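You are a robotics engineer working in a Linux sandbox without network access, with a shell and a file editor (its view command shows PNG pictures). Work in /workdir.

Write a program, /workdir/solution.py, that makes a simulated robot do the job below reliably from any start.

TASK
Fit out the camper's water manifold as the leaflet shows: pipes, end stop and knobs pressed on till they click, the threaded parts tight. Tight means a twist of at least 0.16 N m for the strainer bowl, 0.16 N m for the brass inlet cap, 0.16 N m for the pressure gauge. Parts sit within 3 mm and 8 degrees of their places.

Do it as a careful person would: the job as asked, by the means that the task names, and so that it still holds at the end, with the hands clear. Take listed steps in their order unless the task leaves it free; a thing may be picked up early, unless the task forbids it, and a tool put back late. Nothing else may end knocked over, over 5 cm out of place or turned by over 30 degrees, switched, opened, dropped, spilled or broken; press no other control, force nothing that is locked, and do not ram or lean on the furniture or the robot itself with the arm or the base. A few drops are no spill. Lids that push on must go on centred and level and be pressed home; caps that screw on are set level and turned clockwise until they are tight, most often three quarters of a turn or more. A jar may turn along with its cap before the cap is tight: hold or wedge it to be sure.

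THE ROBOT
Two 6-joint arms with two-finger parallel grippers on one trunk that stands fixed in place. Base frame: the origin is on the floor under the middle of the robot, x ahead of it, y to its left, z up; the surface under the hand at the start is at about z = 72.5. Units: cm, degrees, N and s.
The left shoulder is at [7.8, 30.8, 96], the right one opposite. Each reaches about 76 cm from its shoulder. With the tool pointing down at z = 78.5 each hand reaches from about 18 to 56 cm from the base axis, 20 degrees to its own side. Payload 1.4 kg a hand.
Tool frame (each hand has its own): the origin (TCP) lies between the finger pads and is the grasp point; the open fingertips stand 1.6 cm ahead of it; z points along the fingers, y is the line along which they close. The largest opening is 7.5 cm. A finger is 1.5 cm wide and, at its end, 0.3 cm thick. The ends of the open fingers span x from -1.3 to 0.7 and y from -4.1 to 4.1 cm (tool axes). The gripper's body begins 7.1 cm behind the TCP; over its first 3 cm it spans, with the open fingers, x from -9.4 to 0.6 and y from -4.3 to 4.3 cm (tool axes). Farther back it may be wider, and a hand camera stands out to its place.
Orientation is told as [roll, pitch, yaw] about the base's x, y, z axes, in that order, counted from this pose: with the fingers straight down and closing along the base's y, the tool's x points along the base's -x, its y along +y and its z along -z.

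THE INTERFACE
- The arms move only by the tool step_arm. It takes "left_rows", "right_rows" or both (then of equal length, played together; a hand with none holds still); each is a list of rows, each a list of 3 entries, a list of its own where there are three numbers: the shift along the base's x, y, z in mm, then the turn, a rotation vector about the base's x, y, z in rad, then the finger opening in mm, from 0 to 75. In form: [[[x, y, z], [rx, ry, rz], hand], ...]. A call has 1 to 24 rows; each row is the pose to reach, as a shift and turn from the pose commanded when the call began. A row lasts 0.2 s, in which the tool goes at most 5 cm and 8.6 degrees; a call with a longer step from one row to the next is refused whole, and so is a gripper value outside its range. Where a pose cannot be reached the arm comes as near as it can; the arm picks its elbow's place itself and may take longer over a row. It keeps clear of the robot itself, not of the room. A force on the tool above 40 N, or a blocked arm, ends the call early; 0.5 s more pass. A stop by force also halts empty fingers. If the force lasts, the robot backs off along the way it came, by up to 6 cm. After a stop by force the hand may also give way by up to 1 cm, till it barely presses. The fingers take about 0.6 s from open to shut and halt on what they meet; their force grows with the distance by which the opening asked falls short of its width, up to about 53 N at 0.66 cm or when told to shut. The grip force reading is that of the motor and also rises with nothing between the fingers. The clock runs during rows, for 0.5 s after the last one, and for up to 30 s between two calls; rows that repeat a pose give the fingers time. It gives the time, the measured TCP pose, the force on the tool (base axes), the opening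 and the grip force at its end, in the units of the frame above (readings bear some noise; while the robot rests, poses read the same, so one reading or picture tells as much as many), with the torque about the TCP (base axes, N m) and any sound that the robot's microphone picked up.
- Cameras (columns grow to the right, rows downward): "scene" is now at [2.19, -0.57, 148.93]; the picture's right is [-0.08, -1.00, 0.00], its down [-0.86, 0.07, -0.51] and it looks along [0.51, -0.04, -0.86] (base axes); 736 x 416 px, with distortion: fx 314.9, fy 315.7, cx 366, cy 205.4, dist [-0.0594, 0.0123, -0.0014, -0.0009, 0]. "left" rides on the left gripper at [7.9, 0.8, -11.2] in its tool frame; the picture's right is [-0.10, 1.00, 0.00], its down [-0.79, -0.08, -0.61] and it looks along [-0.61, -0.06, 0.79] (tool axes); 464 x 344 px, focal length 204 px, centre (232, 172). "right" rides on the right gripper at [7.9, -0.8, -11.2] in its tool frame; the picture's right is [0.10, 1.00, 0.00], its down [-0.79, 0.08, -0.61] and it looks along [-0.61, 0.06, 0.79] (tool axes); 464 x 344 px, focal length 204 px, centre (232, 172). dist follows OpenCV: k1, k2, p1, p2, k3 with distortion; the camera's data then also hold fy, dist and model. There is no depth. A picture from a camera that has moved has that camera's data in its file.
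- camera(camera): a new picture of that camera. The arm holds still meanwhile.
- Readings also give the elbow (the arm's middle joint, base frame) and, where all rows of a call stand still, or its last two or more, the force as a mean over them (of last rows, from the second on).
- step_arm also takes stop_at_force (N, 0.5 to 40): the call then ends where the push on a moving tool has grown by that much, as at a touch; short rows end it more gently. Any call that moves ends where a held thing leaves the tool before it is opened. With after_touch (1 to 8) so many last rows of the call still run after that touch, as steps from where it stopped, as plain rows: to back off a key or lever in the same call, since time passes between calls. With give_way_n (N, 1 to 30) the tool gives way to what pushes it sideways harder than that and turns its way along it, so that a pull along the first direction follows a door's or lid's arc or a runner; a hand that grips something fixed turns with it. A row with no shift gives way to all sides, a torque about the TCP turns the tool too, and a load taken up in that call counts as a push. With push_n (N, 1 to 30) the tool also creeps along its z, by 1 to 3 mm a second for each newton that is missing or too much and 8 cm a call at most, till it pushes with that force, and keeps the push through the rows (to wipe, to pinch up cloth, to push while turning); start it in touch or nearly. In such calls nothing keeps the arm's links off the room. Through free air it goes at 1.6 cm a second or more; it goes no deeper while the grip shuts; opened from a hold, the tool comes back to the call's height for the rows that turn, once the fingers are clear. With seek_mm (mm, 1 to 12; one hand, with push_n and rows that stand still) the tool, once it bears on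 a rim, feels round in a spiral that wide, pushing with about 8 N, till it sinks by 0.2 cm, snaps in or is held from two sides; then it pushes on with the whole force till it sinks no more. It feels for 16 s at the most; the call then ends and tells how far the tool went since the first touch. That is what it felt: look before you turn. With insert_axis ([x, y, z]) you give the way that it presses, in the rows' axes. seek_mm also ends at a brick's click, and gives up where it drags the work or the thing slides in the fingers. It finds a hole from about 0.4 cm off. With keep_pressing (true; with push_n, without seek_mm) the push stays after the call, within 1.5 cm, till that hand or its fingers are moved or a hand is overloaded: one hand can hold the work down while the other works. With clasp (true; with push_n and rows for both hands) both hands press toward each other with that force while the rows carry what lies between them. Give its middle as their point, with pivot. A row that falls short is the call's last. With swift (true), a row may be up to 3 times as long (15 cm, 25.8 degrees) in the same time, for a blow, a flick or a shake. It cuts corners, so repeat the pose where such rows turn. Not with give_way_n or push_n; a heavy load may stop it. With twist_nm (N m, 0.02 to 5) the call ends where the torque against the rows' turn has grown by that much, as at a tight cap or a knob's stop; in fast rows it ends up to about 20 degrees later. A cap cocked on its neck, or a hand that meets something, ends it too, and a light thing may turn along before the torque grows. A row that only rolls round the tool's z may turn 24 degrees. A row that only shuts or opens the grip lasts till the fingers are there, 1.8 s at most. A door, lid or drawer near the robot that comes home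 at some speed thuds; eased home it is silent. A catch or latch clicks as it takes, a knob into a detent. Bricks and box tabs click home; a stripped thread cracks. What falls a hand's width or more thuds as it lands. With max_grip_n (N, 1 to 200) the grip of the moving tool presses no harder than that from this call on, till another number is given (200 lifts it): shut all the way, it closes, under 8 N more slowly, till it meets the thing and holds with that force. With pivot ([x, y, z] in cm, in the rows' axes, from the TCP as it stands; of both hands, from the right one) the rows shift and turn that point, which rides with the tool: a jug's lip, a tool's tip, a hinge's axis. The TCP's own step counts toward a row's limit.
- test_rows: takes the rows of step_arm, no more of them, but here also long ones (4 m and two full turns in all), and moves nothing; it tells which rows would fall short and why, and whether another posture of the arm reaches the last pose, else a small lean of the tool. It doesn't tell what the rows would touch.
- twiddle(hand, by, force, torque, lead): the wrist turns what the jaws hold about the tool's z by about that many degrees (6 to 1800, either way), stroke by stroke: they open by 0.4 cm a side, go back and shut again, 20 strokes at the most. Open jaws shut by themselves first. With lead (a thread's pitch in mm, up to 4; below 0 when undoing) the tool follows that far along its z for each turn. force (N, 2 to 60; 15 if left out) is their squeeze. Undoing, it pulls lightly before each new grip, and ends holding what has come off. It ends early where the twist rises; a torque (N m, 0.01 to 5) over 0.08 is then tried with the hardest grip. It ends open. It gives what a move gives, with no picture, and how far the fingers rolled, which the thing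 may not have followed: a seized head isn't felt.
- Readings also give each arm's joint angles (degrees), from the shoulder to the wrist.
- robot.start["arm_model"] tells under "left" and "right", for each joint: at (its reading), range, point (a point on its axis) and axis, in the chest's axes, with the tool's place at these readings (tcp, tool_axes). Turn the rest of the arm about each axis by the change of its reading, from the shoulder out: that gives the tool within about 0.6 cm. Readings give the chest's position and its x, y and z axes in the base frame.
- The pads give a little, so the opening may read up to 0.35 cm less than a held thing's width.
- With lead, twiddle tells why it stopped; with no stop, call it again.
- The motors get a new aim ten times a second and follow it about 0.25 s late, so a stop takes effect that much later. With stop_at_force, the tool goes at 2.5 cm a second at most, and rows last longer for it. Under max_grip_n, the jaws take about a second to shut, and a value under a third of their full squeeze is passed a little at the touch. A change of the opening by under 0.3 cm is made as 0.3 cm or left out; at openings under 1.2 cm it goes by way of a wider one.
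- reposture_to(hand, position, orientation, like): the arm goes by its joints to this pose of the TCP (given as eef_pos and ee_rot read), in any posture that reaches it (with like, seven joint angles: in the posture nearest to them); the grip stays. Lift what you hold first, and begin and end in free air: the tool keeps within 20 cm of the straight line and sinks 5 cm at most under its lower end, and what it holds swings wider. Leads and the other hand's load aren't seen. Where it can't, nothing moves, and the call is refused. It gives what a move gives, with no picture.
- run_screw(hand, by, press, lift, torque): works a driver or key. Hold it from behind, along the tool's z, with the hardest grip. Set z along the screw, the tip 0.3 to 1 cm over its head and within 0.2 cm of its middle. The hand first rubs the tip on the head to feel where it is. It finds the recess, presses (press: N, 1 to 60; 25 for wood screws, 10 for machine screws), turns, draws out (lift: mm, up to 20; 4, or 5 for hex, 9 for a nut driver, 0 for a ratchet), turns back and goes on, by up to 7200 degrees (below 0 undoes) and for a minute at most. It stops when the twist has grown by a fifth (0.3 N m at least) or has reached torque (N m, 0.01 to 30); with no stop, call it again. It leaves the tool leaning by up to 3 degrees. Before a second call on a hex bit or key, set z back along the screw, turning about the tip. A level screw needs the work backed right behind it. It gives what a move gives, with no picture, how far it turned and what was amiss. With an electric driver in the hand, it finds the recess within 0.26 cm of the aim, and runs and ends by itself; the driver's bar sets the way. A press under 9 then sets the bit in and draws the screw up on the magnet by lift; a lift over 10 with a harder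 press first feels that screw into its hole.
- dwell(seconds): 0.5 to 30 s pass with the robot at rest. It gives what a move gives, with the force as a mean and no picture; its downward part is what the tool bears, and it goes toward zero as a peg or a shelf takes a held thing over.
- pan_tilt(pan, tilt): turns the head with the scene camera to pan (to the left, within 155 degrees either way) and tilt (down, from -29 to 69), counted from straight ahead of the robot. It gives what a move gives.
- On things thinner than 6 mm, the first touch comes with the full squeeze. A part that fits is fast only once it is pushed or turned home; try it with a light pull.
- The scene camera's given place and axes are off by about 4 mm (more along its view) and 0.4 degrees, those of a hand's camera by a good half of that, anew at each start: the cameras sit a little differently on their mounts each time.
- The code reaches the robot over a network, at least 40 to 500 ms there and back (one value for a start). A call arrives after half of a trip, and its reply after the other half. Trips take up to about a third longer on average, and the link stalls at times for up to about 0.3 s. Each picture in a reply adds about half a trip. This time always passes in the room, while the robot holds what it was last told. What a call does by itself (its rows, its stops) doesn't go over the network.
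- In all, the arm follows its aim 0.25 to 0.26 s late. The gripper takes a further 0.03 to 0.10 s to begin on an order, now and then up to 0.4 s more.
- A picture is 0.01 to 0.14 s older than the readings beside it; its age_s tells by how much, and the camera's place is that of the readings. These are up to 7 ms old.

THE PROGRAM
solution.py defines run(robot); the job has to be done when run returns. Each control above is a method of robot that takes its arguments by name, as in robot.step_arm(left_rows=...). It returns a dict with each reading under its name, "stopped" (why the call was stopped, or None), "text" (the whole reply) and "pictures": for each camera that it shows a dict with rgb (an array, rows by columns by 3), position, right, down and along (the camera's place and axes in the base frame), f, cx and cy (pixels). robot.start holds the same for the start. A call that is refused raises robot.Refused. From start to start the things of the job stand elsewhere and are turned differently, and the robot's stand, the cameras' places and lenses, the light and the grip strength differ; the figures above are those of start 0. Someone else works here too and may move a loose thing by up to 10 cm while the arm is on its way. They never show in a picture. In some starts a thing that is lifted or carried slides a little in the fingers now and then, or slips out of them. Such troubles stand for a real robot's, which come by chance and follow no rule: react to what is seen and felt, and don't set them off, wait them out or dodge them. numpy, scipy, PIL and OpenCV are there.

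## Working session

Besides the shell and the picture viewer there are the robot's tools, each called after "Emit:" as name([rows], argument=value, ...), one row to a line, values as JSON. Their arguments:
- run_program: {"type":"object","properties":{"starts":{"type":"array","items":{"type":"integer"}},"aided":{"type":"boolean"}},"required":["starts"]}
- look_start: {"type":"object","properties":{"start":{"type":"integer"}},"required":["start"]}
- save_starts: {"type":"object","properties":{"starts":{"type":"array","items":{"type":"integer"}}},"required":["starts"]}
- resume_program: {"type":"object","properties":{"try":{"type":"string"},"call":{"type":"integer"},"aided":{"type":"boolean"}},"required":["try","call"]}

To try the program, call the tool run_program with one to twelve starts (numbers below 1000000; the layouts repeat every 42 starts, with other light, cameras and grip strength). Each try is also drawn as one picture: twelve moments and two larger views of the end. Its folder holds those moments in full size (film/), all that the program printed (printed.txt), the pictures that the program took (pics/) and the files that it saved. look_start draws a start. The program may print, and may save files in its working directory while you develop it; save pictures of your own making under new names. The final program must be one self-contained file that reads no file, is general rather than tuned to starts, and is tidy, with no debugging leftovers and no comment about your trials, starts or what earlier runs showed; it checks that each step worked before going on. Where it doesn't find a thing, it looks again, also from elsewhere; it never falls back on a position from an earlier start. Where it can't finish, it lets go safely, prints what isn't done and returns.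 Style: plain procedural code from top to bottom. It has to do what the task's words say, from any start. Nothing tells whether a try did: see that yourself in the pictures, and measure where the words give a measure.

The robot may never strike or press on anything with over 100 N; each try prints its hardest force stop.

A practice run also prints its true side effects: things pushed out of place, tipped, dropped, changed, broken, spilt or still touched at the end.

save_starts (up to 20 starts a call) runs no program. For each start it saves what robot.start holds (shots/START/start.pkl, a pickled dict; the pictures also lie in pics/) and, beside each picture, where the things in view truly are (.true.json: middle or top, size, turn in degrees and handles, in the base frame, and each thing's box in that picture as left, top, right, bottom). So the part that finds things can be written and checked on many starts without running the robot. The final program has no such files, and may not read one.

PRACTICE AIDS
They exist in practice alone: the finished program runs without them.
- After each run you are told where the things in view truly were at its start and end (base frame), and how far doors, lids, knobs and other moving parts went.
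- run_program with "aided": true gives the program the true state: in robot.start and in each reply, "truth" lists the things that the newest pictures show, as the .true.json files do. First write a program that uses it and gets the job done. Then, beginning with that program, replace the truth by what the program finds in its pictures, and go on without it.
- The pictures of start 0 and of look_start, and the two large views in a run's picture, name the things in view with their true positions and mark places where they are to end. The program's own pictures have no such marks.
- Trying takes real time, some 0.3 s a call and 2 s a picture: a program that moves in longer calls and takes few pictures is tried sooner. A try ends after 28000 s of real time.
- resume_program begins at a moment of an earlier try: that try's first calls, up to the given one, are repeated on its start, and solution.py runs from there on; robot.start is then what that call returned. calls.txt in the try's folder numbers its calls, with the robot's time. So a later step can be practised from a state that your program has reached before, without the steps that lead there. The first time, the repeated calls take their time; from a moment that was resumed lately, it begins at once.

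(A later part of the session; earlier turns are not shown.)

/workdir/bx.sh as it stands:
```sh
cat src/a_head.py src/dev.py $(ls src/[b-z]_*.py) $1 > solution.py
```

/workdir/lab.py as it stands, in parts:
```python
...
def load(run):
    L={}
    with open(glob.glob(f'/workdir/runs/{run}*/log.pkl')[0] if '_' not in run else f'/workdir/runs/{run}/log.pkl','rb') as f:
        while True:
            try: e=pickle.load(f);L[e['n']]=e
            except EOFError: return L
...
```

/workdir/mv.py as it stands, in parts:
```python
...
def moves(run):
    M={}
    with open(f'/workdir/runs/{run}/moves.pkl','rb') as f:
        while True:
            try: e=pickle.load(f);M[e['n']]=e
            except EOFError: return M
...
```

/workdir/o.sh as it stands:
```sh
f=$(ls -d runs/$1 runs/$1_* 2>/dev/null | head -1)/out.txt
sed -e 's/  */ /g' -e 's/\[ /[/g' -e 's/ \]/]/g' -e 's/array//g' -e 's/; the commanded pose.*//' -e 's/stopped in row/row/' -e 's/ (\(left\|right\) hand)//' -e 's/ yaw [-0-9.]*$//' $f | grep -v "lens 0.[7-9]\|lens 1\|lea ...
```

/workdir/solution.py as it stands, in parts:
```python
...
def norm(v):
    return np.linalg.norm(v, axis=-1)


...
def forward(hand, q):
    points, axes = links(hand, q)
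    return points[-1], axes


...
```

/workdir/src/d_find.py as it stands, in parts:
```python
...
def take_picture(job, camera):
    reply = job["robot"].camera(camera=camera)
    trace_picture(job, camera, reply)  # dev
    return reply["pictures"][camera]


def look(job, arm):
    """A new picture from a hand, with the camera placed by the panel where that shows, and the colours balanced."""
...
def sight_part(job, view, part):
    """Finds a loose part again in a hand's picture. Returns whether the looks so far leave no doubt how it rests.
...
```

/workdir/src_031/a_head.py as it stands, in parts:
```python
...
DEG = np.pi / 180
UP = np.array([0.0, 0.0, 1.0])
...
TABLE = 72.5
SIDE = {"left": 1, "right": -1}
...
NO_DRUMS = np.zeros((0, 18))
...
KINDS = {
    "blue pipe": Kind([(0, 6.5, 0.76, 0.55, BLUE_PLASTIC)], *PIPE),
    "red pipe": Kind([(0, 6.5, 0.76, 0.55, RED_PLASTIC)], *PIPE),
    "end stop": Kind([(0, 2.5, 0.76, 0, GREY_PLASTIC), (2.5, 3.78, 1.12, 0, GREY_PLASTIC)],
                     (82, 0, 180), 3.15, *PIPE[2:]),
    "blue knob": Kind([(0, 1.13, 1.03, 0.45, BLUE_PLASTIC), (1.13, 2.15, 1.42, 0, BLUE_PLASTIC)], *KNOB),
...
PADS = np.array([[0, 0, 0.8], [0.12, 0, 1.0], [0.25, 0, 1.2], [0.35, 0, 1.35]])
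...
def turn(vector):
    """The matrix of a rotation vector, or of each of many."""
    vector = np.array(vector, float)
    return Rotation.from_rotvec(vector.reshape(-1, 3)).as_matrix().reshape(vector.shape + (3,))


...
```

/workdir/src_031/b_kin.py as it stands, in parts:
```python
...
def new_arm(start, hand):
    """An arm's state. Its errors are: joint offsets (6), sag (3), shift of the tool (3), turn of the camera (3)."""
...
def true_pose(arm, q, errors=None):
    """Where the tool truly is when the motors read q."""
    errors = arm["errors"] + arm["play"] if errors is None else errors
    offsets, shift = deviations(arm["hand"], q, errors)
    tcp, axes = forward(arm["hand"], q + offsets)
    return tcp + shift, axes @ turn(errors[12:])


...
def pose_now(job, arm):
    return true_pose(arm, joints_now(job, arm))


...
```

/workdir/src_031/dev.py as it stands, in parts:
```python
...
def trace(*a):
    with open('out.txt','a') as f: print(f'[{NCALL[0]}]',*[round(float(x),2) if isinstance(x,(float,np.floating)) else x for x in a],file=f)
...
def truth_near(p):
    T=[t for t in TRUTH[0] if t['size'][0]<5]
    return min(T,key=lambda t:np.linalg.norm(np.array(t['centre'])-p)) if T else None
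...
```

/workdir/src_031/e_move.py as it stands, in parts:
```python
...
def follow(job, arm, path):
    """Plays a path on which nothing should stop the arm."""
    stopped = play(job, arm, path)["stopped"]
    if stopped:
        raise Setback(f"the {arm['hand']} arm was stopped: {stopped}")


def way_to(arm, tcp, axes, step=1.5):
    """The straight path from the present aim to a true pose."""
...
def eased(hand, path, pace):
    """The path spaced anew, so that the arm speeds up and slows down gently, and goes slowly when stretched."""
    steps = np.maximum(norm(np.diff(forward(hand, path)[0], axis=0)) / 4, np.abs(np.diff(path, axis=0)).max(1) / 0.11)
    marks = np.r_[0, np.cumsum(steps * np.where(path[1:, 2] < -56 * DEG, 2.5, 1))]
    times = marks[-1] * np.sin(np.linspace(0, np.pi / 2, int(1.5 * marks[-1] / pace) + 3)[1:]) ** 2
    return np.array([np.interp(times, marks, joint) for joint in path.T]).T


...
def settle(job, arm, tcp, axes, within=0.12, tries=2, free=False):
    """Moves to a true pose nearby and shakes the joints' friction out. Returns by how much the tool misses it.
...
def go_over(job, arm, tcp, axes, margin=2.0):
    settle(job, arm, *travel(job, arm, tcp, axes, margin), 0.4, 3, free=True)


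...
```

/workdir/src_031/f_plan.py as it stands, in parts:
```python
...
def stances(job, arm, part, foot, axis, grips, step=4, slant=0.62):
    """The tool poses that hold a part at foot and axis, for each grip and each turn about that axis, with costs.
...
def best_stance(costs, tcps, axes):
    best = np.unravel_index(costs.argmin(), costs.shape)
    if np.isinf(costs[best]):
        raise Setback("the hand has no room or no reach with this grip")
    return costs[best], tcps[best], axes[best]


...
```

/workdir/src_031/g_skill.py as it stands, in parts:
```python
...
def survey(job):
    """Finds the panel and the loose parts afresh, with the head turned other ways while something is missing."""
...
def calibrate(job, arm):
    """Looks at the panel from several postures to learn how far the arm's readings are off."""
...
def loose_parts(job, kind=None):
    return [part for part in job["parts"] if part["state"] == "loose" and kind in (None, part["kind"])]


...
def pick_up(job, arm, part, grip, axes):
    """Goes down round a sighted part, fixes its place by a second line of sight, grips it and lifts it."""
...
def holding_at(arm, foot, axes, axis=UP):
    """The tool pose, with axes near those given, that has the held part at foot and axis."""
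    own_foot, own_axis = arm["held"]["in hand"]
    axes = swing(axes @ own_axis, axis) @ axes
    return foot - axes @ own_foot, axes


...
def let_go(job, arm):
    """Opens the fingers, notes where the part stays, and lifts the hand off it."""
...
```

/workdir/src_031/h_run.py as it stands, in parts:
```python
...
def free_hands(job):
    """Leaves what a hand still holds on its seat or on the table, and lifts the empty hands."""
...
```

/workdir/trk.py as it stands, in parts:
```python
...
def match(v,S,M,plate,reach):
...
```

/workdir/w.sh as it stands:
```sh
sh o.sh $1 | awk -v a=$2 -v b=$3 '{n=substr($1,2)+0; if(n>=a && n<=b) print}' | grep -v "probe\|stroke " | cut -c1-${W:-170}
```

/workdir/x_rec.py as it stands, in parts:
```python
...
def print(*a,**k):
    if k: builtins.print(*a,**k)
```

View /workdir/tmp/a.png

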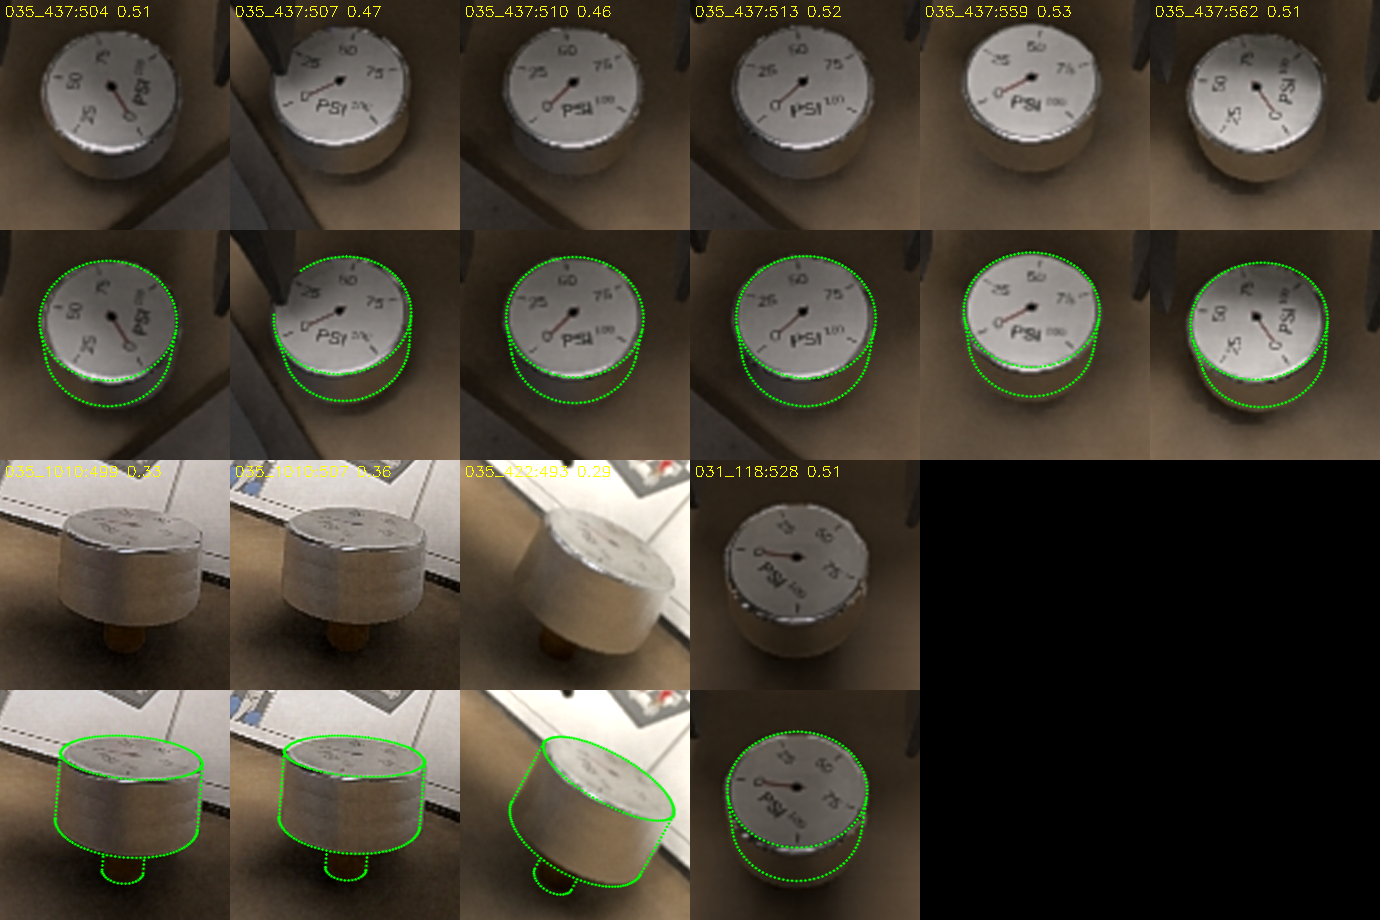

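```bash
cd /workdir && sh w.sh 035_start422 655 830 | grep -v -E "pull|probe|stroke|locate|settle" | cut -c1-175; echo; sh w.sh 035_start1041 22 50 | cut -c1-175;  echo; sh w.sh 035_start1012 42 56 | cut -c1-175
```

```text
[658] SITS gauge ax [1.5 1.2] 0.69 [-0.14 -1.02 0.28] | err [-5.8 -5.3 -0.3] tilt 0 77.4
[658] PLAN ('cap', -4.2, 11.8) left phi 28 y 0.0 pad 1.3 pick 3.34 total 4.61 from [42.11 -12.09] to None
[664] sight cap ax [-0.6 0.5] 0.72 0.8 True margin 0.2 | err [-6.3 -4.3 1.1] tilt 0 72.5
[668] low cap ax [-0.7 0.5] 0.77 by [-0.33 0.04 0.94] 0.0 | err [-6.7 -4.2 2.1] tilt 0 72.5
[673] >> {} ['heard: thud', 'row 13: the held thing left the tool C=M'] [48.03, -0.43, 85.78] F [0.6, -1.1, -0.2] M [0.04, -0.03, 0.01] w 0.0 38.4
[673] SETBACK the left arm was stopped: row 13: the held thing left the tool
[677] DRAG 1.0 [-0.98 -0.17 -0.] right [0.12 0.02 -0.99] [-0.98 -0.17 -0.12]
[681] sight cap ax [0.75 -0.66 0.01] 0.68 0.49 True margin 0.03 | err [-7.2 -2.3 -0.3] tilt 142 72.0
[683] drag [0.18 -0.11 0.07]
[684] drag [0.15 0.01 -0.1]
[686] PLAN ('cap', -4.2, 11.8) left phi 100 y 0.0 pad 0.0 pick 0.26 total 15.53 from [37.71 -4.21] to (([39.63, 31.36, 74.12]), ([0.5 , 0.87, 0.]))
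[692] sight cap ax [0.01 -0. -1.] 0.65 0.7 True margin 0.0 | err [-5.8 -3.6 -0.3] tilt 180 72.5
[695] sight cap ax [-0.4 0.2] 0.73 0.62 True margin 0.0 | err [-5.5 -3.5 -0.9] tilt 180 72.5
[695] PLAN ('cap', -4.2, 11.8) left phi 20 y 0.0 pad 1.11 pick 2.5 total 3.17 from [42.36 -4.26] to None
[699] sight cap ax [-1. 0.4] 0.78 0.88 True margin 0.02 | err [-5.4 -3.6 -0.1] tilt 180 72.5
[703] low cap ax [-1.9 0.1] 0.74 by [-0.36 0.17 0.53] 0.0 | err [-5.8 -3.4 0.4] tilt 180 72.5
[709] load cap ax [0.6 -0.2] 0.77 slid [0.25 0.1 -0.5] | err [-3.1 -3.8 -0.2] tilt 178 80.0
[711] load cap ax [0.2 -0.2] 0.58 slid [0.74 -0.24 -1.34] | err [-4.6 -4.2 1.1] tilt 178 78.4
[726] NOT entered [-1.63 1.69 0.43]
[730] load cap ax [0.5 -0.3] 0.59 slid [1.41 -0.62 -1.95] | err [-4.7 -5.8 0.8] tilt 178 78.5
[745] NOT entered [-1.14 0.59 0.57]
[749] load cap ax [-1.1 -0.] 0.62 slid [0.33 -0.13 -0.97] | err [-3.6 -5.6 0.5] tilt 179 78.4
[764] NOT entered [-0.63 2.42 0.2]
[768] load cap ax [-0.2 -0.4] 0.65 slid [-0.01 0.02 -0.61] | err [-3.1 -4.8 -0.2] tilt 178 78.4
[768] SETBACK the cap would not go onto its seat
[771] load cap ax [-1.5 0.6] 0.66 slid [-0.83 -0.51 -0.14] | err [-0.8 -6.9 -0.2] tilt 177 74.6
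[778] PLAN ('cap', -4.2, 11.8) left phi 12 y 0.0 pad 0.98 pick 1.68 total 2.05 from [54.99 25.96] to None
[781] sight cap ax [0.01 -0. -1.] 0.8 0.86 True margin 0.05 | err [-2. -5.9 0.3] tilt 180 72.5
[784] sight cap ax [0.01 -0.02 -1.] 0.78 0.64 False margin 0.04 | err [-1.7 -5.4 -0.4] tilt 180 72.5
[784] PLAN ('cap', -4.2, 11.8) left phi -128 y 0.0 pad 2.02 pick 8.56 total 26.57 from [55.03 26.07] to (([40. , 32.73, 74.12]), ([-0., -1., 0.]))
[788] sight cap ax [-0.02 -0.01 -1.] 0.77 0.61 False margin 0.05 | err [-0. -3.9 1.] tilt 180 72.5
[792] low cap ax [-0.01 -0.01 -1.] 0.56 by [-1.91 -0.59 1.02] 0.07 | err [-1.8 -4.5 2.] tilt 180 72.5
[800] load cap ax [-0.01 -1. 0.] 0.54 slid [-0.34 -0.3 0.57] | err [-1.3 -5.4 0.8] tilt 91 72.9
[803] PLAN ('cap', -4.2, 11.8) left phi 56 y 0.0 pad 0.0 pick 1.85 total 6.09 from [40.03 32.65] to None
[807] sight cap ax [0. 1. -0.] 0.7 0.85 False margin 0.08 | err [-0.7 -2.7 -0.3] tilt 90 72.2
[810] sight cap ax [0.01 -1. 0.] 0.82 0.89 False margin 0.06 | err [-1.3 -0.9 -0.1] tilt 90 72.2
[813] sight cap ax [0. -1. -0.] 0.65 0.76 False margin 0.08 | err [-0.7 -2.4 -0.1] tilt 90 72.2
[817] low cap ax [0. -1. -0.] 0.85 by [-0.02 -1.09 0.56] 0.0 | err [-0.6 -3.5 0.5] tilt 90 72.2
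[824] load cap ax [0.4 -0.4] 1.0 slid [0.65 0.21 0.94] | err [-2.4 -4.4 0.2] tilt 1 79.3
[827] load cap ax [0.8 -0.1] 0.92 slid [0.92 0.25 0.89] | err [-2.2 -3.9 -0.] tilt 1 78.2
[830] entered 2 [-0.12 -0.09 -3.42]

[22] PLAN ('end stop', 4.0, -13.5) right phi 90 y -0.96 pad 3.74 pick 6.21 total 20.58 from [63.4 -30.56] to (([39.94, 1.62, 73.26]), ([-0.5 , -0.86, 0.14]))
[25] sight end stop ax [0.6 -0.78 0.2] 0.75 0.83 True margin 0.37 | err [-5.1 -0.2 -0.1] tilt 81 71.9
[29] sight end stop ax [0.72 -0.68 0.14] 0.69 0.68 False margin 0.68 | err [-6. -1. -0.3] tilt 81 71.9
[33] low end stop ax [0.74 -0.66 0.14] 0.74 by [-0.27 0.13 0.17] 0.0 | err [-6. -0.5 -0.1] tilt 81 71.9
[40] >> {} ['row 22: the held thing left the tool C=M'] [39.52, -0.03, 76.41] F [1.8, 0.4, 2.0] M [-0.04, 0.04, 0.03] w 2.51 0.0
[40] SETBACK the right arm was stopped: row 22: the held thing left the tool
[44] SETBACK the end stop has slipped out of the fingers
[49] PLAN ('end stop', 4.0, -13.5) right phi -32 y 0.0 pad 0.39 pick 2.18 total 7.27 from [42.2 1.83] to None

[43] sight end stop ax [-0.84 0.52 0.15] 0.73 0.67 False margin 0.23 | err [1.6 0.1 1.1] tilt 81 71.8
[47] low end stop ax [-0.83 0.53 0.15] 0.99 by [0.64 -0.02 -0.25] 0.0 | err [2.4 0.4 0.8] tilt 81 71.8
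[54] load end stop ax [-18.1 16.7] 0.58 slid [21.26 1.3 -4.47] MULTI | err [11. -4.2 13.2] tilt 1 78.9
[54] SETBACK the hand has no room or no reach with this grip
```

```bash
cd /workdir && python - <<'E'
import glob,re
for d in sorted(glob.glob('runs/02[3-9]*')+glob.glob('runs/03[15]*')):
    try: L=open(d+'/out.txt').read().split('\n')
    except: continue
    last=None;o=[]
    for l in L:
        if 'PLAN' in l: m=re.search(r"\('(.*?)'.*phi (\S+) y (\S+) pad (\S+)",l);last=m.groups()
        if 'left the tool C' in l or 'SETBACK' in l and 'slipped' in l: o.append('DROP'+str(last))
        if 'MULTI' in l:
            m=re.search(r'slid \[(.*?)\]',l);o.append(f'{last[0]}[{" ".join(str(round(float(x))) for x in m[1].split())}]')
    if o: print(d[5:],*o)
from collections import Counter
c=Counter()
for d in glob.glob('runs/02[3-9]*/out.txt')+glob.glob('runs/03[15]*/out.txt'):
    for m in re.finditer(r"PLAN \('cap'.*phi (\S+) y (\S+) pad (\S+)",open(d).read()): c[(int(m[1])//8*8,round(float(m[3])*2)/2)]+=1;break
print(sorted(c.items()))
E
```

```text
023_start0 end stop[1 0 5]
023_start27 red pipe[0 0 11]
023_start3 end stop[-12 1 5]
025_start33 screen[1 -1 6]
028_start11 bowl[0 0 0]
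028_start16 blue knob[0 0 0] DROP('cap', '28', '0.0', '1.3')
028_start19 end stop[13 0 11]
028_start33 blue knob[0 0 1] gauge[1 0 0]
029_start62 gauge[0 0 0] gauge[0 0 0]
029_start65 gauge[1 0 -1]
029_start71 blue pipe[-4 0 -1] blue pipe[7 0 4]
029_start73 bowl[1 0 0] gauge[-1 0 -2]
031_start35 blue pipe[-3 0 -3]
031_start36 red knob[0 0 1]
031_start43 cap[4 0 4]
031_start46 blue knob[0 0 0] gauge[0 0 0]
031_start75 gauge[-1 0 1]
035_start1010 blue pipe[0 0 -7]
035_start1012 end stop[21 1 -4]
035_start1015 end stop[1 0 -1]
035_start1034 blue knob[0 1 2]
035_start1041 DROP('end stop', '90', '-0.96', '3.74') DROP('end stop', '90', '-0.96', '3.74')
035_start422 DROP('cap', '28', '0.0', '1.3')
035_start437 gauge[-16 1 17]
[((0, 1.0), 17), ((8, 1.0), 11), ((16, 1.0), 10), ((24, 1.0), 5), ((24, 1.5), 3), ((32, 1.5), 5), ((40, 2.0), 6), ((48, 0.5), 1), ((48, 2.0), 2)]
```

```bash
cd /workdir && python - <<'E'
import glob,re
for d in sorted(glob.glob('runs/0*')):
    try: L=open(d+'/out.txt').read().split('\n')
    except: continue
    last=None;low=''
    for l in L:
        if 'PLAN' in l: last=l[:75]
        if ' low ' in l: low=l
        if 'left the tool' in l and '>>' in l: print(d[5:],last,'|',low[low.find('by'):][:75],'|',l[:8],l[l.find('C=M'):][:40],l[-14:])
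E
grep -h "PLAN ('cap'" runs/02[3-9]*/out.txt runs/03[15]*/out.txt | grep -E "phi (24|28|32) " | cut -c1-60 | awk '{print $6,$7,$8,$11,$12}' | sort | uniq -c; grep -B3 -A1 "MULTI" runs/031_start43/out.txt | cut -c1-170
```

```text
009_start21 None |  | [376]    1 06] w 0.0 42.1
018_start14 [331] PLAN ('bowl', 3.6, 11.8) left phi 16 y -0.0 pad 0.0 pick 0.15 total 0 | 0 | [449]    C=M'] [60.11, 19.11, 81.47] F [-1.0, 0.9 03] w 0.71 0.2
018_start14 [331] PLAN ('bowl', 3.6, 11.8) left phi 16 y -0.0 pad 0.0 pick 0.15 total 0 | 0 | [457]    C=M'] [59.31, 19.51, 81.19] F [2.8, 0.5, 03] w 2.31 1.6
021_start17 [801] PLAN ('cap', -4.2, 11.8) left phi 8 y 0.0 pad 0.93 pick 1.62 total 1. | by [0.13 0.12 0.63] 0.0 | err [ 2.8 -3.4  1.3] tilt 0 72.5 yaw 51.0 | [815]    C=M'] [40.11, 3.51, 82.79] F [0.4, -0.8, 01] w 0.0 43.6
022_start7 [23] PLAN ('cap', -4.2, 11.8) left phi 0 y 0.0 pad 0.9 pick 1.35 total 1.57 | by [-0.23 -0.1   0.05] 0.0 | err [-5.1 -2.8  0.5] tilt 0 72.5 yaw 101.0 | [36]     C=M'] [34.24, 2.98, 76.72] F [0.3, -0.7, 03] w 0.0 38.6
028_start16 [648] PLAN ('cap', -4.2, 11.8) right phi 28 y 0.0 pad 1.3 pick 2.69 total 4 | by [ 0.2  -0.67 -0.34] 0.0 | err [ -6.4 -14.2   1. ] tilt 0 72.5 yaw 37.0 | [661]    C=M'] [63.05, -32.06, 79.2] F [-0.2, 0.3 03] w 0.0 45.3
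035_start1041 [22] PLAN ('end stop', 4.0, -13.5) right phi 90 y -0.96 pad 3.74 pick 6.21  | by [-0.27  0.13  0.17] 0.0 | err [-6.  -0.5 -0.1] tilt 81 71.9 yaw -179.0 | [40]     C=M'] [39.52, -0.03, 76.41] F [1.8, 0.4, 03] w 2.51 0.0
035_start422 [658] PLAN ('cap', -4.2, 11.8) left phi 28 y 0.0 pad 1.3 pick 3.34 total 4. | by [-0.33  0.04  0.94] 0.0 | err [-6.7 -4.2  2.1] tilt 0 72.5 yaw 27.0 | [673]    C=M'] [48.03, -0.43, 85.78] F [0.6, -1.1 01] w 0.0 38.4
      5 left phi 24 pad 1.2
      1 left phi 28 pad 1.3
      1 left phi 32 pad 1.41
      3 right phi 28 pad 1.3
      2 right phi 32 pad 1.41
[660] sight cap ax [-0.4  0.9] 0.82 0.67 False margin 0.28 | err [-2.5 -4.1  0.2] tilt 0 72.5 yaw -159.0
[663] sight cap ax [-0.4  0.9] 0.81 0.57 False margin 0.43 | err [-2.4 -5.   0. ] tilt 0 72.5 yaw -159.0
[667] low cap ax [-0.4  1.4] 0.65 by [-0.34  1.35  0.73] 0.0 | err [-2.7 -3.6  0.8] tilt 0 72.5 yaw -159.0
[674] load cap ax [0.6 1.3] 0.64 slid [ 4.16 -0.01  4.44] MULTI | err [-0.1 -1.6  0.2] tilt 1 79.4 yaw -72.0
[677] load cap ax [0.8 0.9] 0.47 slid [ 0.15 -0.04  0.15]  | err [ 0.5 -1.8  0.1] tilt 1 78.2 yaw -80.0
```

```bash
cd /workdir && python - <<'E'
import glob,re,collections
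R=collections.defaultdict(list)
for d in sorted(glob.glob('runs/02[3-9]*')+glob.glob('runs/03[15]*')):
    try: L=open(d+'/out.txt').read().split('\n')
    except: continue
    last=None
    for l in L:
        if "PLAN ('cap'" in l: m=re.search(r"phi (\S+) y (\S+) pad (\S+)",l);last=int(m[1])
        if 'low cap' in l: e0=float(re.search(r'err \[(.*?)\]',l)[1].split()[2])
        if 'load cap' in l and last is not None:
            import numpy as np
            s=np.array(re.search(r'slid \[(.*?)\]',l)[1].split(),float);e=float(re.search(r'err \[(.*?)\]',l)[1].split()[2]);a=np.radians(last)
            R[last//12*12].append(round(float(s[0]*np.sin(a)+s[2]*np.cos(a)+e-e0),1));last=None
for k in sorted(R): print(k,sorted(R[k]))
E
cat x_cap.py | head -30
```

```text
-132 [-1.3, -0.5]
-48 [2.5]
0 [-4.2, -3.9, -3.7, -3.7, -3.6, -2.8, -2.7, -2.5, -2.3, -2.0, -2.0, -2.0, -1.9, -1.9, -1.8, -1.7, -1.6, -1.6, -1.2, -1.0, -0.9, -0.8, -0.2]
12 [-4.2, -3.1, -3.0, -3.0, -2.3, -1.9, -1.8, -1.5, -1.3, -1.3, -1.0, -0.9, -0.7, -0.3]
24 [-4.5, -4.5, -4.1, -3.2, -2.9, -1.9, -0.8, 0.3, 1.0, 1.0]
36 [-2.5, -1.9, -1.1, 2.0, 2.0, 5.5]
48 [-1.3, 0.8, 1.9, 3.0, 3.5]

_left=left_to_do;N=[0];_drag=drag
def left_to_do(job): return [s for s in _left(job) if s[0] in('cap','end stop') and N[0]<3]
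def clear_the_way(job): pass
def screw_tight(job,part): part['done']=True
def drag(job,part):
    N[0]+=1
    if N[0]>2: raise Setback('enough')
    _drag(job,part)
```

```bash
cd /workdir && cat > x_hold.py <<'E'

_grasp=grasp;FORCE=[200]
def grasp(job,arm,kind,grip,force=200): _grasp(job,arm,kind,grip,FORCE[0])
def run(robot):
    job = {"robot": robot, "reply": robot.start, "arms": {hand: new_arm(robot.start, hand) for hand in SIDE},
           "origin": TABLE * UP, "axes": np.eye(3), "drift": 0, "parts": [], "clutter": NO_DRUMS, "clicks": 0,
           "range": 53, "trying": [], "failed": []}
    survey(job);arm=job['arms']['right'];calibrate(job,arm)
    for up in (0.1,0.25,0.4,0.55):
        for phi in (0,28):
            for FORCE[0] in (12,200):
                try:
                    part=loose_parts(job,'cap')[0]
                    axis=turn([0,phi*DEG,0])@-UP;grip=np.r_[PADS[2]-(0.85+up)*axis,axis,1,3.24]
                    part['axis']=UP;part['foot'][2]=TABLE
                    arm['opening']=5.0;_,tcp,axes=best_stance(*stances(job,arm,part,part['foot'],UP,grip[None]))
                    go_over(job,arm,tcp+4*UP,axes);KINDS['cap']=KINDS['cap']._replace(tilts=(0,));sight_part(job,look(job,arm),part)
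                    f0=part['foot'].copy();pick_up(job,arm,part,grip,axes);out=[]
                    tcp,axes=true_pose(arm,arm['aim'])
                    for k in range(2):
                        if k:
                            for d in ([-4,8,0],[-4,-8,0],[0,0,0])*2: follow(job,arm,eased('right',np.vstack([arm['aim'],way_to(arm,tcp+d,axes)]),0.7))
                        settle(job,arm,tcp,axes,tries=1);take_picture(job,'right');t=truth_near(tcp)
                        out+=[round(pose_now(job,arm)[0][2]-t['centre'][2],2),t['tilt'],job['reply']['right_width']]
                    trace('HOLD',up,phi,FORCE[0],*out)
                    settle(job,arm,*holding_at(arm,f0+0.1*UP,axes),tries=1);let_go(job,arm)
                except Setback as s:
                    trace('HOLD',up,phi,FORCE[0],str(s)[-75:-30]);free_hands(job);survey(job)
                    if not loose_parts(job,'cap'): return
E
sh bx.sh x_hold.py; python -c "import solution"
```

```text
(no output)
```

Emit:
run_program(starts=[1034,63,1035], aided=true)

```text
start 1034: the program ran to its end; ended at 990 s after 381 calls; force stops 0; side effects: none; picture: runs/036_start1034/film.png
truly, at the start (base frame, cm): strainer screen middle [39.8, 37.9, 74.3], turned -100.0 degrees; blue pipe middle [51.0, -23.6, 76.3], turned -105.0 degrees; blue valve knob middle [35.9, 13.7, 73.6], turned 15.0 degrees; blue pipe middle [56.2, -24.9, 76.3], turned -105.0 degrees; blue valve knob middle [45.9, 28.2, 73.6], turned -21.0 degrees; red pipe middle [49.4, -29.9, 76.3], turned -105.0 degrees; red valve knob middle [41.5, 19.3, 73.6], turned 147.0 degrees; red pipe middle [54.6, -31.3, 76.3], turned -105.0 degrees; red valve knob middle [30.3, 24.2, 73.6], turned -54.0 degrees; end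 stop middle [69.2, -36.5, 73.6], turned -57.0 degrees; strainer bowl middle [34.6, 6.6, 74.7], turned 131.0 degrees; brass inlet cap middle [34.0, -15.5, 73.2], turned 169.0 degrees; pressure gauge middle [36.6, -31.6, 74.2], turned -14.0 degrees; pump head middle [37.5, -65.0, 75.0], turned -90.0 degrees; manifold panel middle [49.3, -2.0, 75.4], turned -90.0 degrees; furred valve plate middle [49.5, -66.0, 73.1], turned -90.0 degrees
truly, at the end (base frame, cm): strainer screen middle [39.8, 37.9, 74.3], turned -100.0 degrees; blue pipe middle [51.0, -23.6, 76.3], turned -105.0 degrees; blue valve knob middle [35.9, 13.7, 73.6], turned 15.0 degrees; blue pipe middle [56.2, -24.9, 76.3], turned -105.0 degrees; blue valve knob middle [45.9, 28.2, 73.6], turned -21.0 degrees; red pipe middle [49.4, -29.9, 76.3], turned -105.0 degrees; red valve knob middle [41.5, 19.3, 73.6], turned 147.0 degrees; red pipe middle [54.6, -31.3, 76.3], turned -105.0 degrees; red valve knob middle [30.3, 24.2, 73.6], turned -54.0 degrees; end stop middle [69.2, -36.5, 73.6], turned -57.0 degrees; strainer bowl middle [34.6, 6.6, 74.7], turned 131.0 degrees; brass inlet cap middle [34.7, -16.0, 73.2], turned 164.0 degrees; pressure gauge middle [36.6, -31.6, 74.2], turned -14.0 degrees; manifold panel middle [49.3, -2.0, 75.4], turned -90.0 degrees; parts board middle [55.4, -28.1, 73.5], turned -105.0 degrees

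start 63: the program ran to its end; ended at 1076 s after 387 calls; force stops 0; side effects: none; picture: runs/036_start63/film.png
truly, at the start (base frame, cm): strainer screen middle [29.1, 27.3, 74.3], turned -62.0 degrees; blue pipe middle [42.1, -24.5, 76.3], turned -76.0 degrees; blue valve knob middle [36.4, 22.8, 73.6], turned -90.0 degrees; blue pipe middle [47.3, -23.2, 76.3], turned -76.0 degrees; blue valve knob middle [34.4, 31.6, 73.6], turned -109.0 degrees; red pipe middle [43.7, -30.9, 76.3], turned -76.0 degrees; red valve knob middle [40.8, 30.8, 73.6], turned -54.0 degrees; red pipe middle [48.9, -29.6, 76.3], turned -76.0 degrees; red valve knob middle [50.2, 39.7, 73.6], turned -156.0 degrees; end stop middle [60.8, -28.9, 73.5], turned 126.0 degrees; strainer bowl middle [63.7, 10.4, 74.7], turned 4.0 degrees; brass inlet cap middle [34.2, -17.4, 73.2], turned -22.0 degrees; pressure gauge middle [37.4, -1.2, 74.2], turned 111.0 degrees; manifold panel middle [49.4, 3.0, 75.4], turned -90.0 degrees; parts board middle [48.1, -26.4, 73.5], turned -76.0 degrees
truly, at the end (base frame, cm): strainer screen middle [29.1, 27.3, 74.3], turned -62.0 degrees; blue pipe middle [42.1, -24.5, 76.3], turned -76.0 degrees; blue valve knob middle [36.4, 22.8, 73.6], turned -90.0 degrees; blue pipe middle [47.3, -23.2, 76.3], turned -76.0 degrees; blue valve knob middle [34.4, 31.6, 73.6], turned -109.0 degrees; red pipe middle [43.7, -30.9, 76.3], turned -76.0 degrees; red valve knob middle [40.8, 30.8, 73.6], turned -54.0 degrees; red pipe middle [48.9, -29.6, 76.3], turned -76.0 degrees; red valve knob middle [50.2, 39.7, 73.6], turned -156.0 degrees; end stop middle [60.8, -28.9, 73.5], turned 126.0 degrees; strainer bowl middle [63.7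, 10.4, 74.7], turned 4.0 degrees; brass inlet cap middle [35.1, -17.4, 73.2], turned -19.0 degrees; pressure gauge middle [37.4, -1.2, 74.2], turned 111.0 degrees; parts board middle [48.1, -26.4, 73.5], turned -76.0 degrees; manifold panel middle [49.4, 3.0, 75.4], turned -90.0 degrees

start 1035: the program ran to its end; ended at 967 s after 302 calls; force stops 0; side effects: none; picture: runs/036_start1035/film.png
truly, at the start (base frame, cm): strainer screen middle [34.8, 32.7, 74.3], turned -129.0 degrees; blue pipe middle [34.4, -29.6, 76.3], turned -77.0 degrees; blue valve knob middle [44.0, 20.6, 73.6], turned 99.0 degrees; blue pipe middle [39.7, -28.3, 76.3], turned -77.0 degrees; blue valve knob middle [32.0, 26.1, 73.6], turned 149.0 degrees; red pipe middle [36.0, -36.0, 76.3], turned -77.0 degrees; red valve knob middle [62.8, 14.6, 73.6], turned 151.0 degrees; red pipe middle [41.2, -34.7, 76.3], turned -77.0 degrees; red valve knob middle [46.8, 29.9, 73.6], turned -146.0 degrees; end stop middle [47.9, -23.5, 73.6], turned 159.0 degrees; strainer bowl middle [35.7, 18.5, 74.7], turned -152.0 degrees; brass inlet cap middle [32.1, -11.9, 73.2], turned -27.0 degrees; pressure gauge middle [56.2, -39.4, 74.2], turned 123.0 degrees; manifold panel middle [49.3, -2.0, 75.4], turned -90.0 degrees; parts board middle [40.5, -31.5, 73.5], turned -77.0 degrees
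truly, at the end (base frame, cm): strainer screen middle [34.8, 32.7, 74.3], turned -129.0 degrees; blue pipe middle [34.4, -29.6, 76.3], turned -77.0 degrees; blue valve knob middle [44.0, 20.6, 73.6], turned 99.0 degrees; blue pipe middle [39.7, -28.3, 76.3], turned -77.0 degrees; blue valve knob middle [39.1, 26.4, 73.6], turned 148.0 degrees; red pipe middle [36.0, -36.0, 76.3], turned -77.0 degrees; red valve knob middle [62.8, 14.6, 73.6], turned 151.0 degrees; red pipe middle [41.2, -34.7, 76.3], turned -77.0 degrees; red valve knob middle [46.8, 29.9, 73.6], turned -146.0 degrees; end stop middle [47.9, -23.5, 73.6], turned 159.0 degrees; strainer bowl middle [34.2, 27.4, 74.7], turned -174.0 degrees; brass inlet cap middle [35.2, 18.2, 73.2], turned -22.0 degrees; pressure gauge middle [56.2, -39.4, 74.2], turned 123.0 degrees; manifold panel middle [49.3, -2.0, 75.4], turned -90.0 degrees
```

```bash
cd /workdir && for d in $(ls -d runs/* | tail -n 3); do echo $d; grep HOLD $d/out.txt | cut -d' ' -f3-; done
```

```text
runs/mock_start21
runs/mock_start33
runs/mock_start9
```

```bash
cd /workdir && paste -d'|' <(grep HOLD runs/036_start1034/out.txt | cut -d' ' -f3-) <(grep HOLD runs/036_start63/out.txt | cut -d' ' -f6-) <(grep HOLD runs/036_start1035/out.txt | cut -d' ' -f6-)
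```

```text
0.1 0 12 1.6 0 3.23 1.61 0 3.23|1.54 0 3.2 1.64 0 3.2|1.36 0 3.2 1.34 0 3.2
0.1 0 200 1.48 0 3.2 1.49 0 3.2|1.57 0 3.13 1.6 0 3.13|1.61 0 3.16 1.56 0 3.16
0.1 28 12 1.44 0 3.23 1.49 0 3.23|1.45 0 3.2 1.46 0 3.2|1.45 1 3.24 1.09 0 3.24
0.1 28 200 1.49 0 3.16 1.53 0 3.16|1.43 0 3.17 1.38 0 3.17|1.91 1 3.16 1.84 2 3.16
0.25 0 12 1.7 0 3.23 1.61 0 3.23|1.56 0 3.2 1.6 0 3.2|the hand has no r
0.25 0 200 1.73 0 3.16 1.74 0 3.16|1.58 1 3.17 1.54 0 3.17|1.87 1 3.2 1.87 1 3.2
0.25 28 12 1.62 1 3.23 1.67 0 3.23|1.58 0 3.2 1.62 0 3.2|2.11 0 3.2 2.13 1 3.2
0.25 28 200 1.55 0 3.16 1.51 0 3.16|1.58 0 3.13 1.61 0 3.13|1.83 1 3.16 1.91 1 3.16
0.4 0 12 1.76 0 3.2 1.82 0 3.2|1.76 0 3.2 1.69 0 3.2|the hand has no r
0.4 0 200 1.84 1 3.16 1.85 1 3.16|1.6 1 3.13 1.68 1 3.13|the hand has no r
0.4 28 12 1.73 0 3.2 1.68 0 3.2|1.72 0 3.2 1.65 0 3.2|2.15 0 3.24 2.09 0 3.24
0.4 28 200 1.84 0 3.16 1.8 0 3.16|1.76 0 3.13 1.83 1 3.13|2.35 1 3.16 2.35 1 3.16
0.55 0 12 2.01 0 3.23 2.03 0 3.23|1.9 0 3.2 1.93 0 3.2|the hand has no r
0.55 0 200 1.96 0 3.16 2.02 0 3.16|1.95 0 3.13 1.89 0 3.13|the hand has no r
0.55 28 12 1.87 0 3.2 1.83 0 3.2|1.89 1 3.2 1.93 0 3.2|2.01 0 3.24 2.02 0 3.24
0.55 28 200 1.81 0 3.16 1.81 0 3.16|1.88 1 3.13 1.83 1 3.13|2.4 1 3.16 2.37 4 3.16
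```

```bash
cd /workdir && grep -v -E "low cap|lens|leaflet" runs/036_start1035/out.txt | sed -n 6,34p | cut -c1-200
```

```text
[33] HOLD 0.1 0 12 1.36 0 3.2 1.34 0 3.2
[39] sight cap ax [-0.2 -0.2] 0.87 0.82 False margin 10.07 | err [3.  5.9 0.9] tilt 0 72.5 yaw -27.0
[56] HOLD 0.1 0 200 1.61 0 3.16 1.56 0 3.16
[62] sight cap ax [-0.4 -0.3] 0.81 0.84 True margin 10.05 | err [2.4 3.2 0.6] tilt 0 72.5 yaw -27.0
[66] locate right 0.58 11 drift [0. 0. 0.]
[79]   settle [  7.96 268.11  -3.74] 0.0 53.36
[80] HOLD 0.1 28 12 1.45 1 3.24 1.09 0 3.24
[81]   settle [  9.43 274.47  11.72] 0.0 54.62
[85]   settle [22.83 65.56  2.35] 0.01 -12.01
[86]   settle [16.1  66.93  4.59] 1 -12.01
[88]   settle [ -5.8   -3.   -13.77] 1 -12.01
[89] sight cap ax [ 0.7 -0.6] 0.58 0.85 False margin 9.8 | err [3.9 7.1 3.6] tilt 0 72.5 yaw -33.0
[107] HOLD 0.1 28 200 1.91 1 3.16 1.84 2 3.16
[110] HOLD 0.25 0 12 the hand has no r
[114] panel 0.88 [49.58 -1.7  73.28] [-0.   -0.14  0.05]
[114] SURVEY [] 16 [ 40.78 -31.3   72.5 ]
[118] sight cap ax [ 0.3 -0.3] 0.8 0.75 False margin 9.96 | err [2.4 2.9 1.6] tilt 0 72.5 yaw -29.0
[134]   settle [-2.18 -4.74 -7.68] 0.15 -45.71
[135] HOLD 0.25 0 200 1.87 1 3.2 1.87 1 3.2
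[142] sight cap ax [-0.6 -1.5] 0.77 0.84 False margin 10.01 | err [3.1 7.  2.9] tilt 0 72.5 yaw -29.0
[161] HOLD 0.25 28 12 2.11 0 3.2 2.13 1 3.2
[167] sight cap ax [-0.4 -1.3] 0.8 0.85 False margin 10.05 | err [2.5 7.3 3.2] tilt 0 72.5 yaw -30.0
[184] HOLD 0.25 28 200 1.83 1 3.16 1.91 1 3.16
[187] HOLD 0.4 0 12 the hand has no r
[191] panel 0.88 [49.59 -1.7  73.27] [-0.01 -0.15  0.04]
[191] SURVEY [] 16 [ 40.78 -31.3   72.5 ]
[191] HOLD 0.4 0 200 the hand has no r
[192] panel 0.88 [49.59 -1.7  73.27] [-0.   -0.14  0.04]
[192] SURVEY [] 16 [ 40.78 -31.3   72.5 ]
```

```bash
cd /workdir && cat mq.py | head -12 | cut -c1-250; python mq.py 036_start1035 70 82 | cut -c1-260; python - <<'E'
import pickle
with open('/workdir/runs/036_start1035/moves.pkl','rb') as f:
    while True:
        e=pickle.load(f)
        if e['n'] in(73,74,75,76): print(e['n'],[l for l in e['r']['text'].split('\n') if not l.startswith(('left','chest','head','right_m','right_g','right_w','right_c','truth'))][:7])
        if e['n']>76: break
E
```

```text
import pickle,sys,numpy as np
sys.path.insert(0,'/workdir');from solution import forward
f=open(f'/workdir/runs/{sys.argv[1]}/moves.pkl','rb')
while True:
    try: e=pickle.load(f)
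    except EOFError: break
    if int(sys.argv[2])<=e['n']<=int(sys.argv[3]):
        h=e['hand'];r=e['r'];print(e['n'],h[0],r['time_s'],'aim',forward(h,e['aim'])[0].round(1),'pos',r[h+'_eef_pos'],r[h+'_ee_rot'],'F',r[h+'_contact_force'],r[h+'_width'],r[h+'_grasp_force'],[l for l in r['text'].split('\n') if l and not l.startsw
70 r 197.7 aim [ 31.9 -10.7  78.3] pos [31.59, -10.92, 77.93] [-1.4, -30.6, 39.7] F [1.3, 1.4, -1.5] 3.24 9.6 []
71 r 202.2 aim [ 31.9 -10.7  78.3] pos [31.77, -10.87, 78.21] [-1.5, -31.3, 39.6] F [0.0, 0.7, -1.3] 3.24 9.4 []
73 r 204.3 aim [27.5 -2.3 78.3] pos [28.1, -3.37, 78.32] [-0.6, -31.6, 39.4] F [-1.1, -0.8, 0.6] 3.24 9.7 []
74 r 205.3 aim [ 28.1 -19.   78.3] pos [28.14, -3.42, 78.33] [-0.6, -31.6, 39.4] F [0.9, -1.1, 0.5] 3.24 9.8 []
75 r 207.4 aim [ 31.9 -10.7  78.3] pos [31.97, 4.61, 78.57] [0.4, -31.8, 38.9] F [-1.1, -2.1, 0.6] 3.24 9.5 []
76 r 209.3 aim [27.5 -2.3 78.3] pos [28.1, 12.19, 78.43] [1.6, -31.2, 38.2] F [0.1, -1.7, -1.5] 3.24 9.5 []
77 r 211.0 aim [ 28.1 -19.   78.3] pos [27.88, 8.13, 77.79] [0.7, -30.4, 38.1] F [0.9, 2.5, -0.6] 3.24 9.0 []
78 r 213.0 aim [ 31.9 -10.7  78.3] pos [32.36, 16.66, 78.68] [1.7, -31.6, 38.0] F [-1.9, -4.0, 0.0] 3.24 9.8 []
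79 r 217.5 aim [ 31.9 -10.7  78.3] pos [32.21, 16.58, 78.14] [2.0, -30.9, 37.9] F [-1.0, 0.6, 0.4] 3.24 9.0 []
81 r 222.6 aim [ 32.  -10.8  75.2] pos [32.42, 17.11, 76.62] [2.7, -32.8, 37.5] F [-1.2, 0.6, 3.0] 3.24 9.4 []
82 r 224.1 aim [ 32.  -10.7  75.2] pos [32.34, 16.91, 76.17] [2.5, -32.3, 37.5] F [0.4, -0.4, 0.2] 4.95 0.1 []
73 ['time_s: 204.3', 'right_eef_pos: [28.1, -3.37, 78.32]', 'right_ee_rot: [-0.6, -31.6, 39.4]', 'right_joint angles: [52.4, 18.7, 0.0, 137.1, -6.6, 97.3, 11.1]', 'right_elbow: [12.41, -21.69, 121.0]', "right hand out of reach, approached as far as the arm can: row 6 (row 6: the arm would meet the robot's body; short by 0.5 cm and 0.0 degrees)", "right joints allow a turn about the tool's z of: [0.0, -90.0]"]
74 ['time_s: 205.3', 'right_eef_pos: [28.14, -3.42, 78.33]', 'right_ee_rot: [-0.6, -31.6, 39.4]', 'right_joint angles: [52.3, 18.6, 0.0, 137.1, -6.6, 97.3, 11.1]', 'right_elbow: [12.41, -21.69, 121.0]', "right hand out of reach, approached as far as the arm can: row 2 (row 2: the arm would meet the robot's body; short by 0.6 cm and 0.0 degrees)", "right joints allow a turn about the tool's z of: [0.0, -90.0]"]
75 ['time_s: 207.4', 'right_eef_pos: [31.97, 4.61, 78.57]', 'right_ee_rot: [0.4, -31.8, 38.9]', 'right_joint angles: [54.8, 32.0, 0.0, 114.2, 2.9, 98.0, 13.6]', 'right_elbow: [15.2, -16.91, 118.39]', "right joints allow a turn about the tool's z of: [100.0, -130.0]"]
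76 ['time_s: 209.3', 'right_eef_pos: [28.1, 12.19, 78.43]', 'right_ee_rot: [1.6, -31.2, 38.2]', 'right_joint angles: [64.5, 40.1, 0.0, 99.6, 11.1, 101.8, 22.7]', 'right_elbow: [14.21, -12.8, 116.19]', "right hand out of reach, approached as far as the arm can: row 6 (row 6: the arm would meet the robot's body; short by 0.4 cm and 0.0 degrees)", "right joints allow a turn about the tool's z of: [0.0, -90.0]"]
```

```bash
cd /workdir && export OMP_NUM_THREADS=1; python - <<'E'
import pickle,glob,re,collections,numpy as np
from solution import forward
kinds=collections.Counter();big=[];ex={}
for p in sorted(glob.glob('runs/02[3-9]*/moves.pkl')+glob.glob('runs/03[156]*/moves.pkl')):
    with open(p,'rb') as f:
        mx=[0,0]
        while True:
            try: e=pickle.load(f)
            except EOFError: break
            h=e['hand'];d=forward(h,e['aim'])[0]-e['r'][h+'_eef_pos']
            if not e['r']['stopped']: mx=[max(mx[0],np.hypot(*d[:2])),max(mx[1],d[2])]
            for l in e['r']['text'].split('\n'):
                if re.match(r'(left|right)_|time_s|chest|head|truth|stops so',l) or 'joints allow' in l or not l: continue
                k=re.sub(r'left|right','H',re.sub(r'[-\d.]+','#',l))[:150];kinds[k]+=1;ex.setdefault(k,[]).append((p[5:-10].replace('start',''),e['n'],round(float(np.linalg.norm(d)),1)))
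        big.append(mx)
for k,n in kinds.most_common(): print(n,k,ex[k][:4] if n<60 else '')
print(np.sort(np.array(big),0)[-8:].T.round(1))
E
```

```text
502 heard: snap 
108 stopped in row # (H hand): the torque grew by the amount asked; the commanded pose is now the measured one 
11 H hand out of reach, approached as far as the arm can: row # (row #: the arm would meet the robot's body; short by # cm and # degrees) [('031_36', 341, 0.3), ('031_36', 342, 0.8), ('031_36', 343, 0.7), ('031_36', 345, 0.6)]
10 H hand out of reach, approached as far as the arm can: row # (row #: the arm can't take that pose from this posture; short by # cm and # degrees) [('023_2', 444, 0.0), ('023_6', 688, 0.2), ('025_21', 88, 1.6), ('028_33', 485, 0.1)]
6 stopped in row # (H hand): the arm was blocked; the commanded pose is now the measured one [('023_3', 81, 21.3), ('028_12', 78, 21.8), ('029_72', 341, 0.7), ('031_35', 176, 23.4)]
3 stopped in row # (H hand): the held thing H the tool; the commanded pose is now the measured one [('028_16', 661, 13.6), ('035_1041', 40, 1.0), ('035_422', 673, 15.7)]
3 H hand out of reach, approached as far as the arm can: row # (row #: the arm is stretched; short by # cm and # degrees) [('036_1035', 84, 7.6), ('036_1035', 85, 7.9), ('036_1035', 86, 7.7)]
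2 the H forearm leant on something, up to # N [('025_21', 87, 1.5), ('025_21', 89, 0.3)]
1 heard: thud [('035_422', 673, 15.7)]
[[15.4 15.9 16.  16.1 16.1 16.7 17.1 27.9]
 [ 1.9  1.9  2.   2.   2.1  2.4  2.6  3.8]]
```

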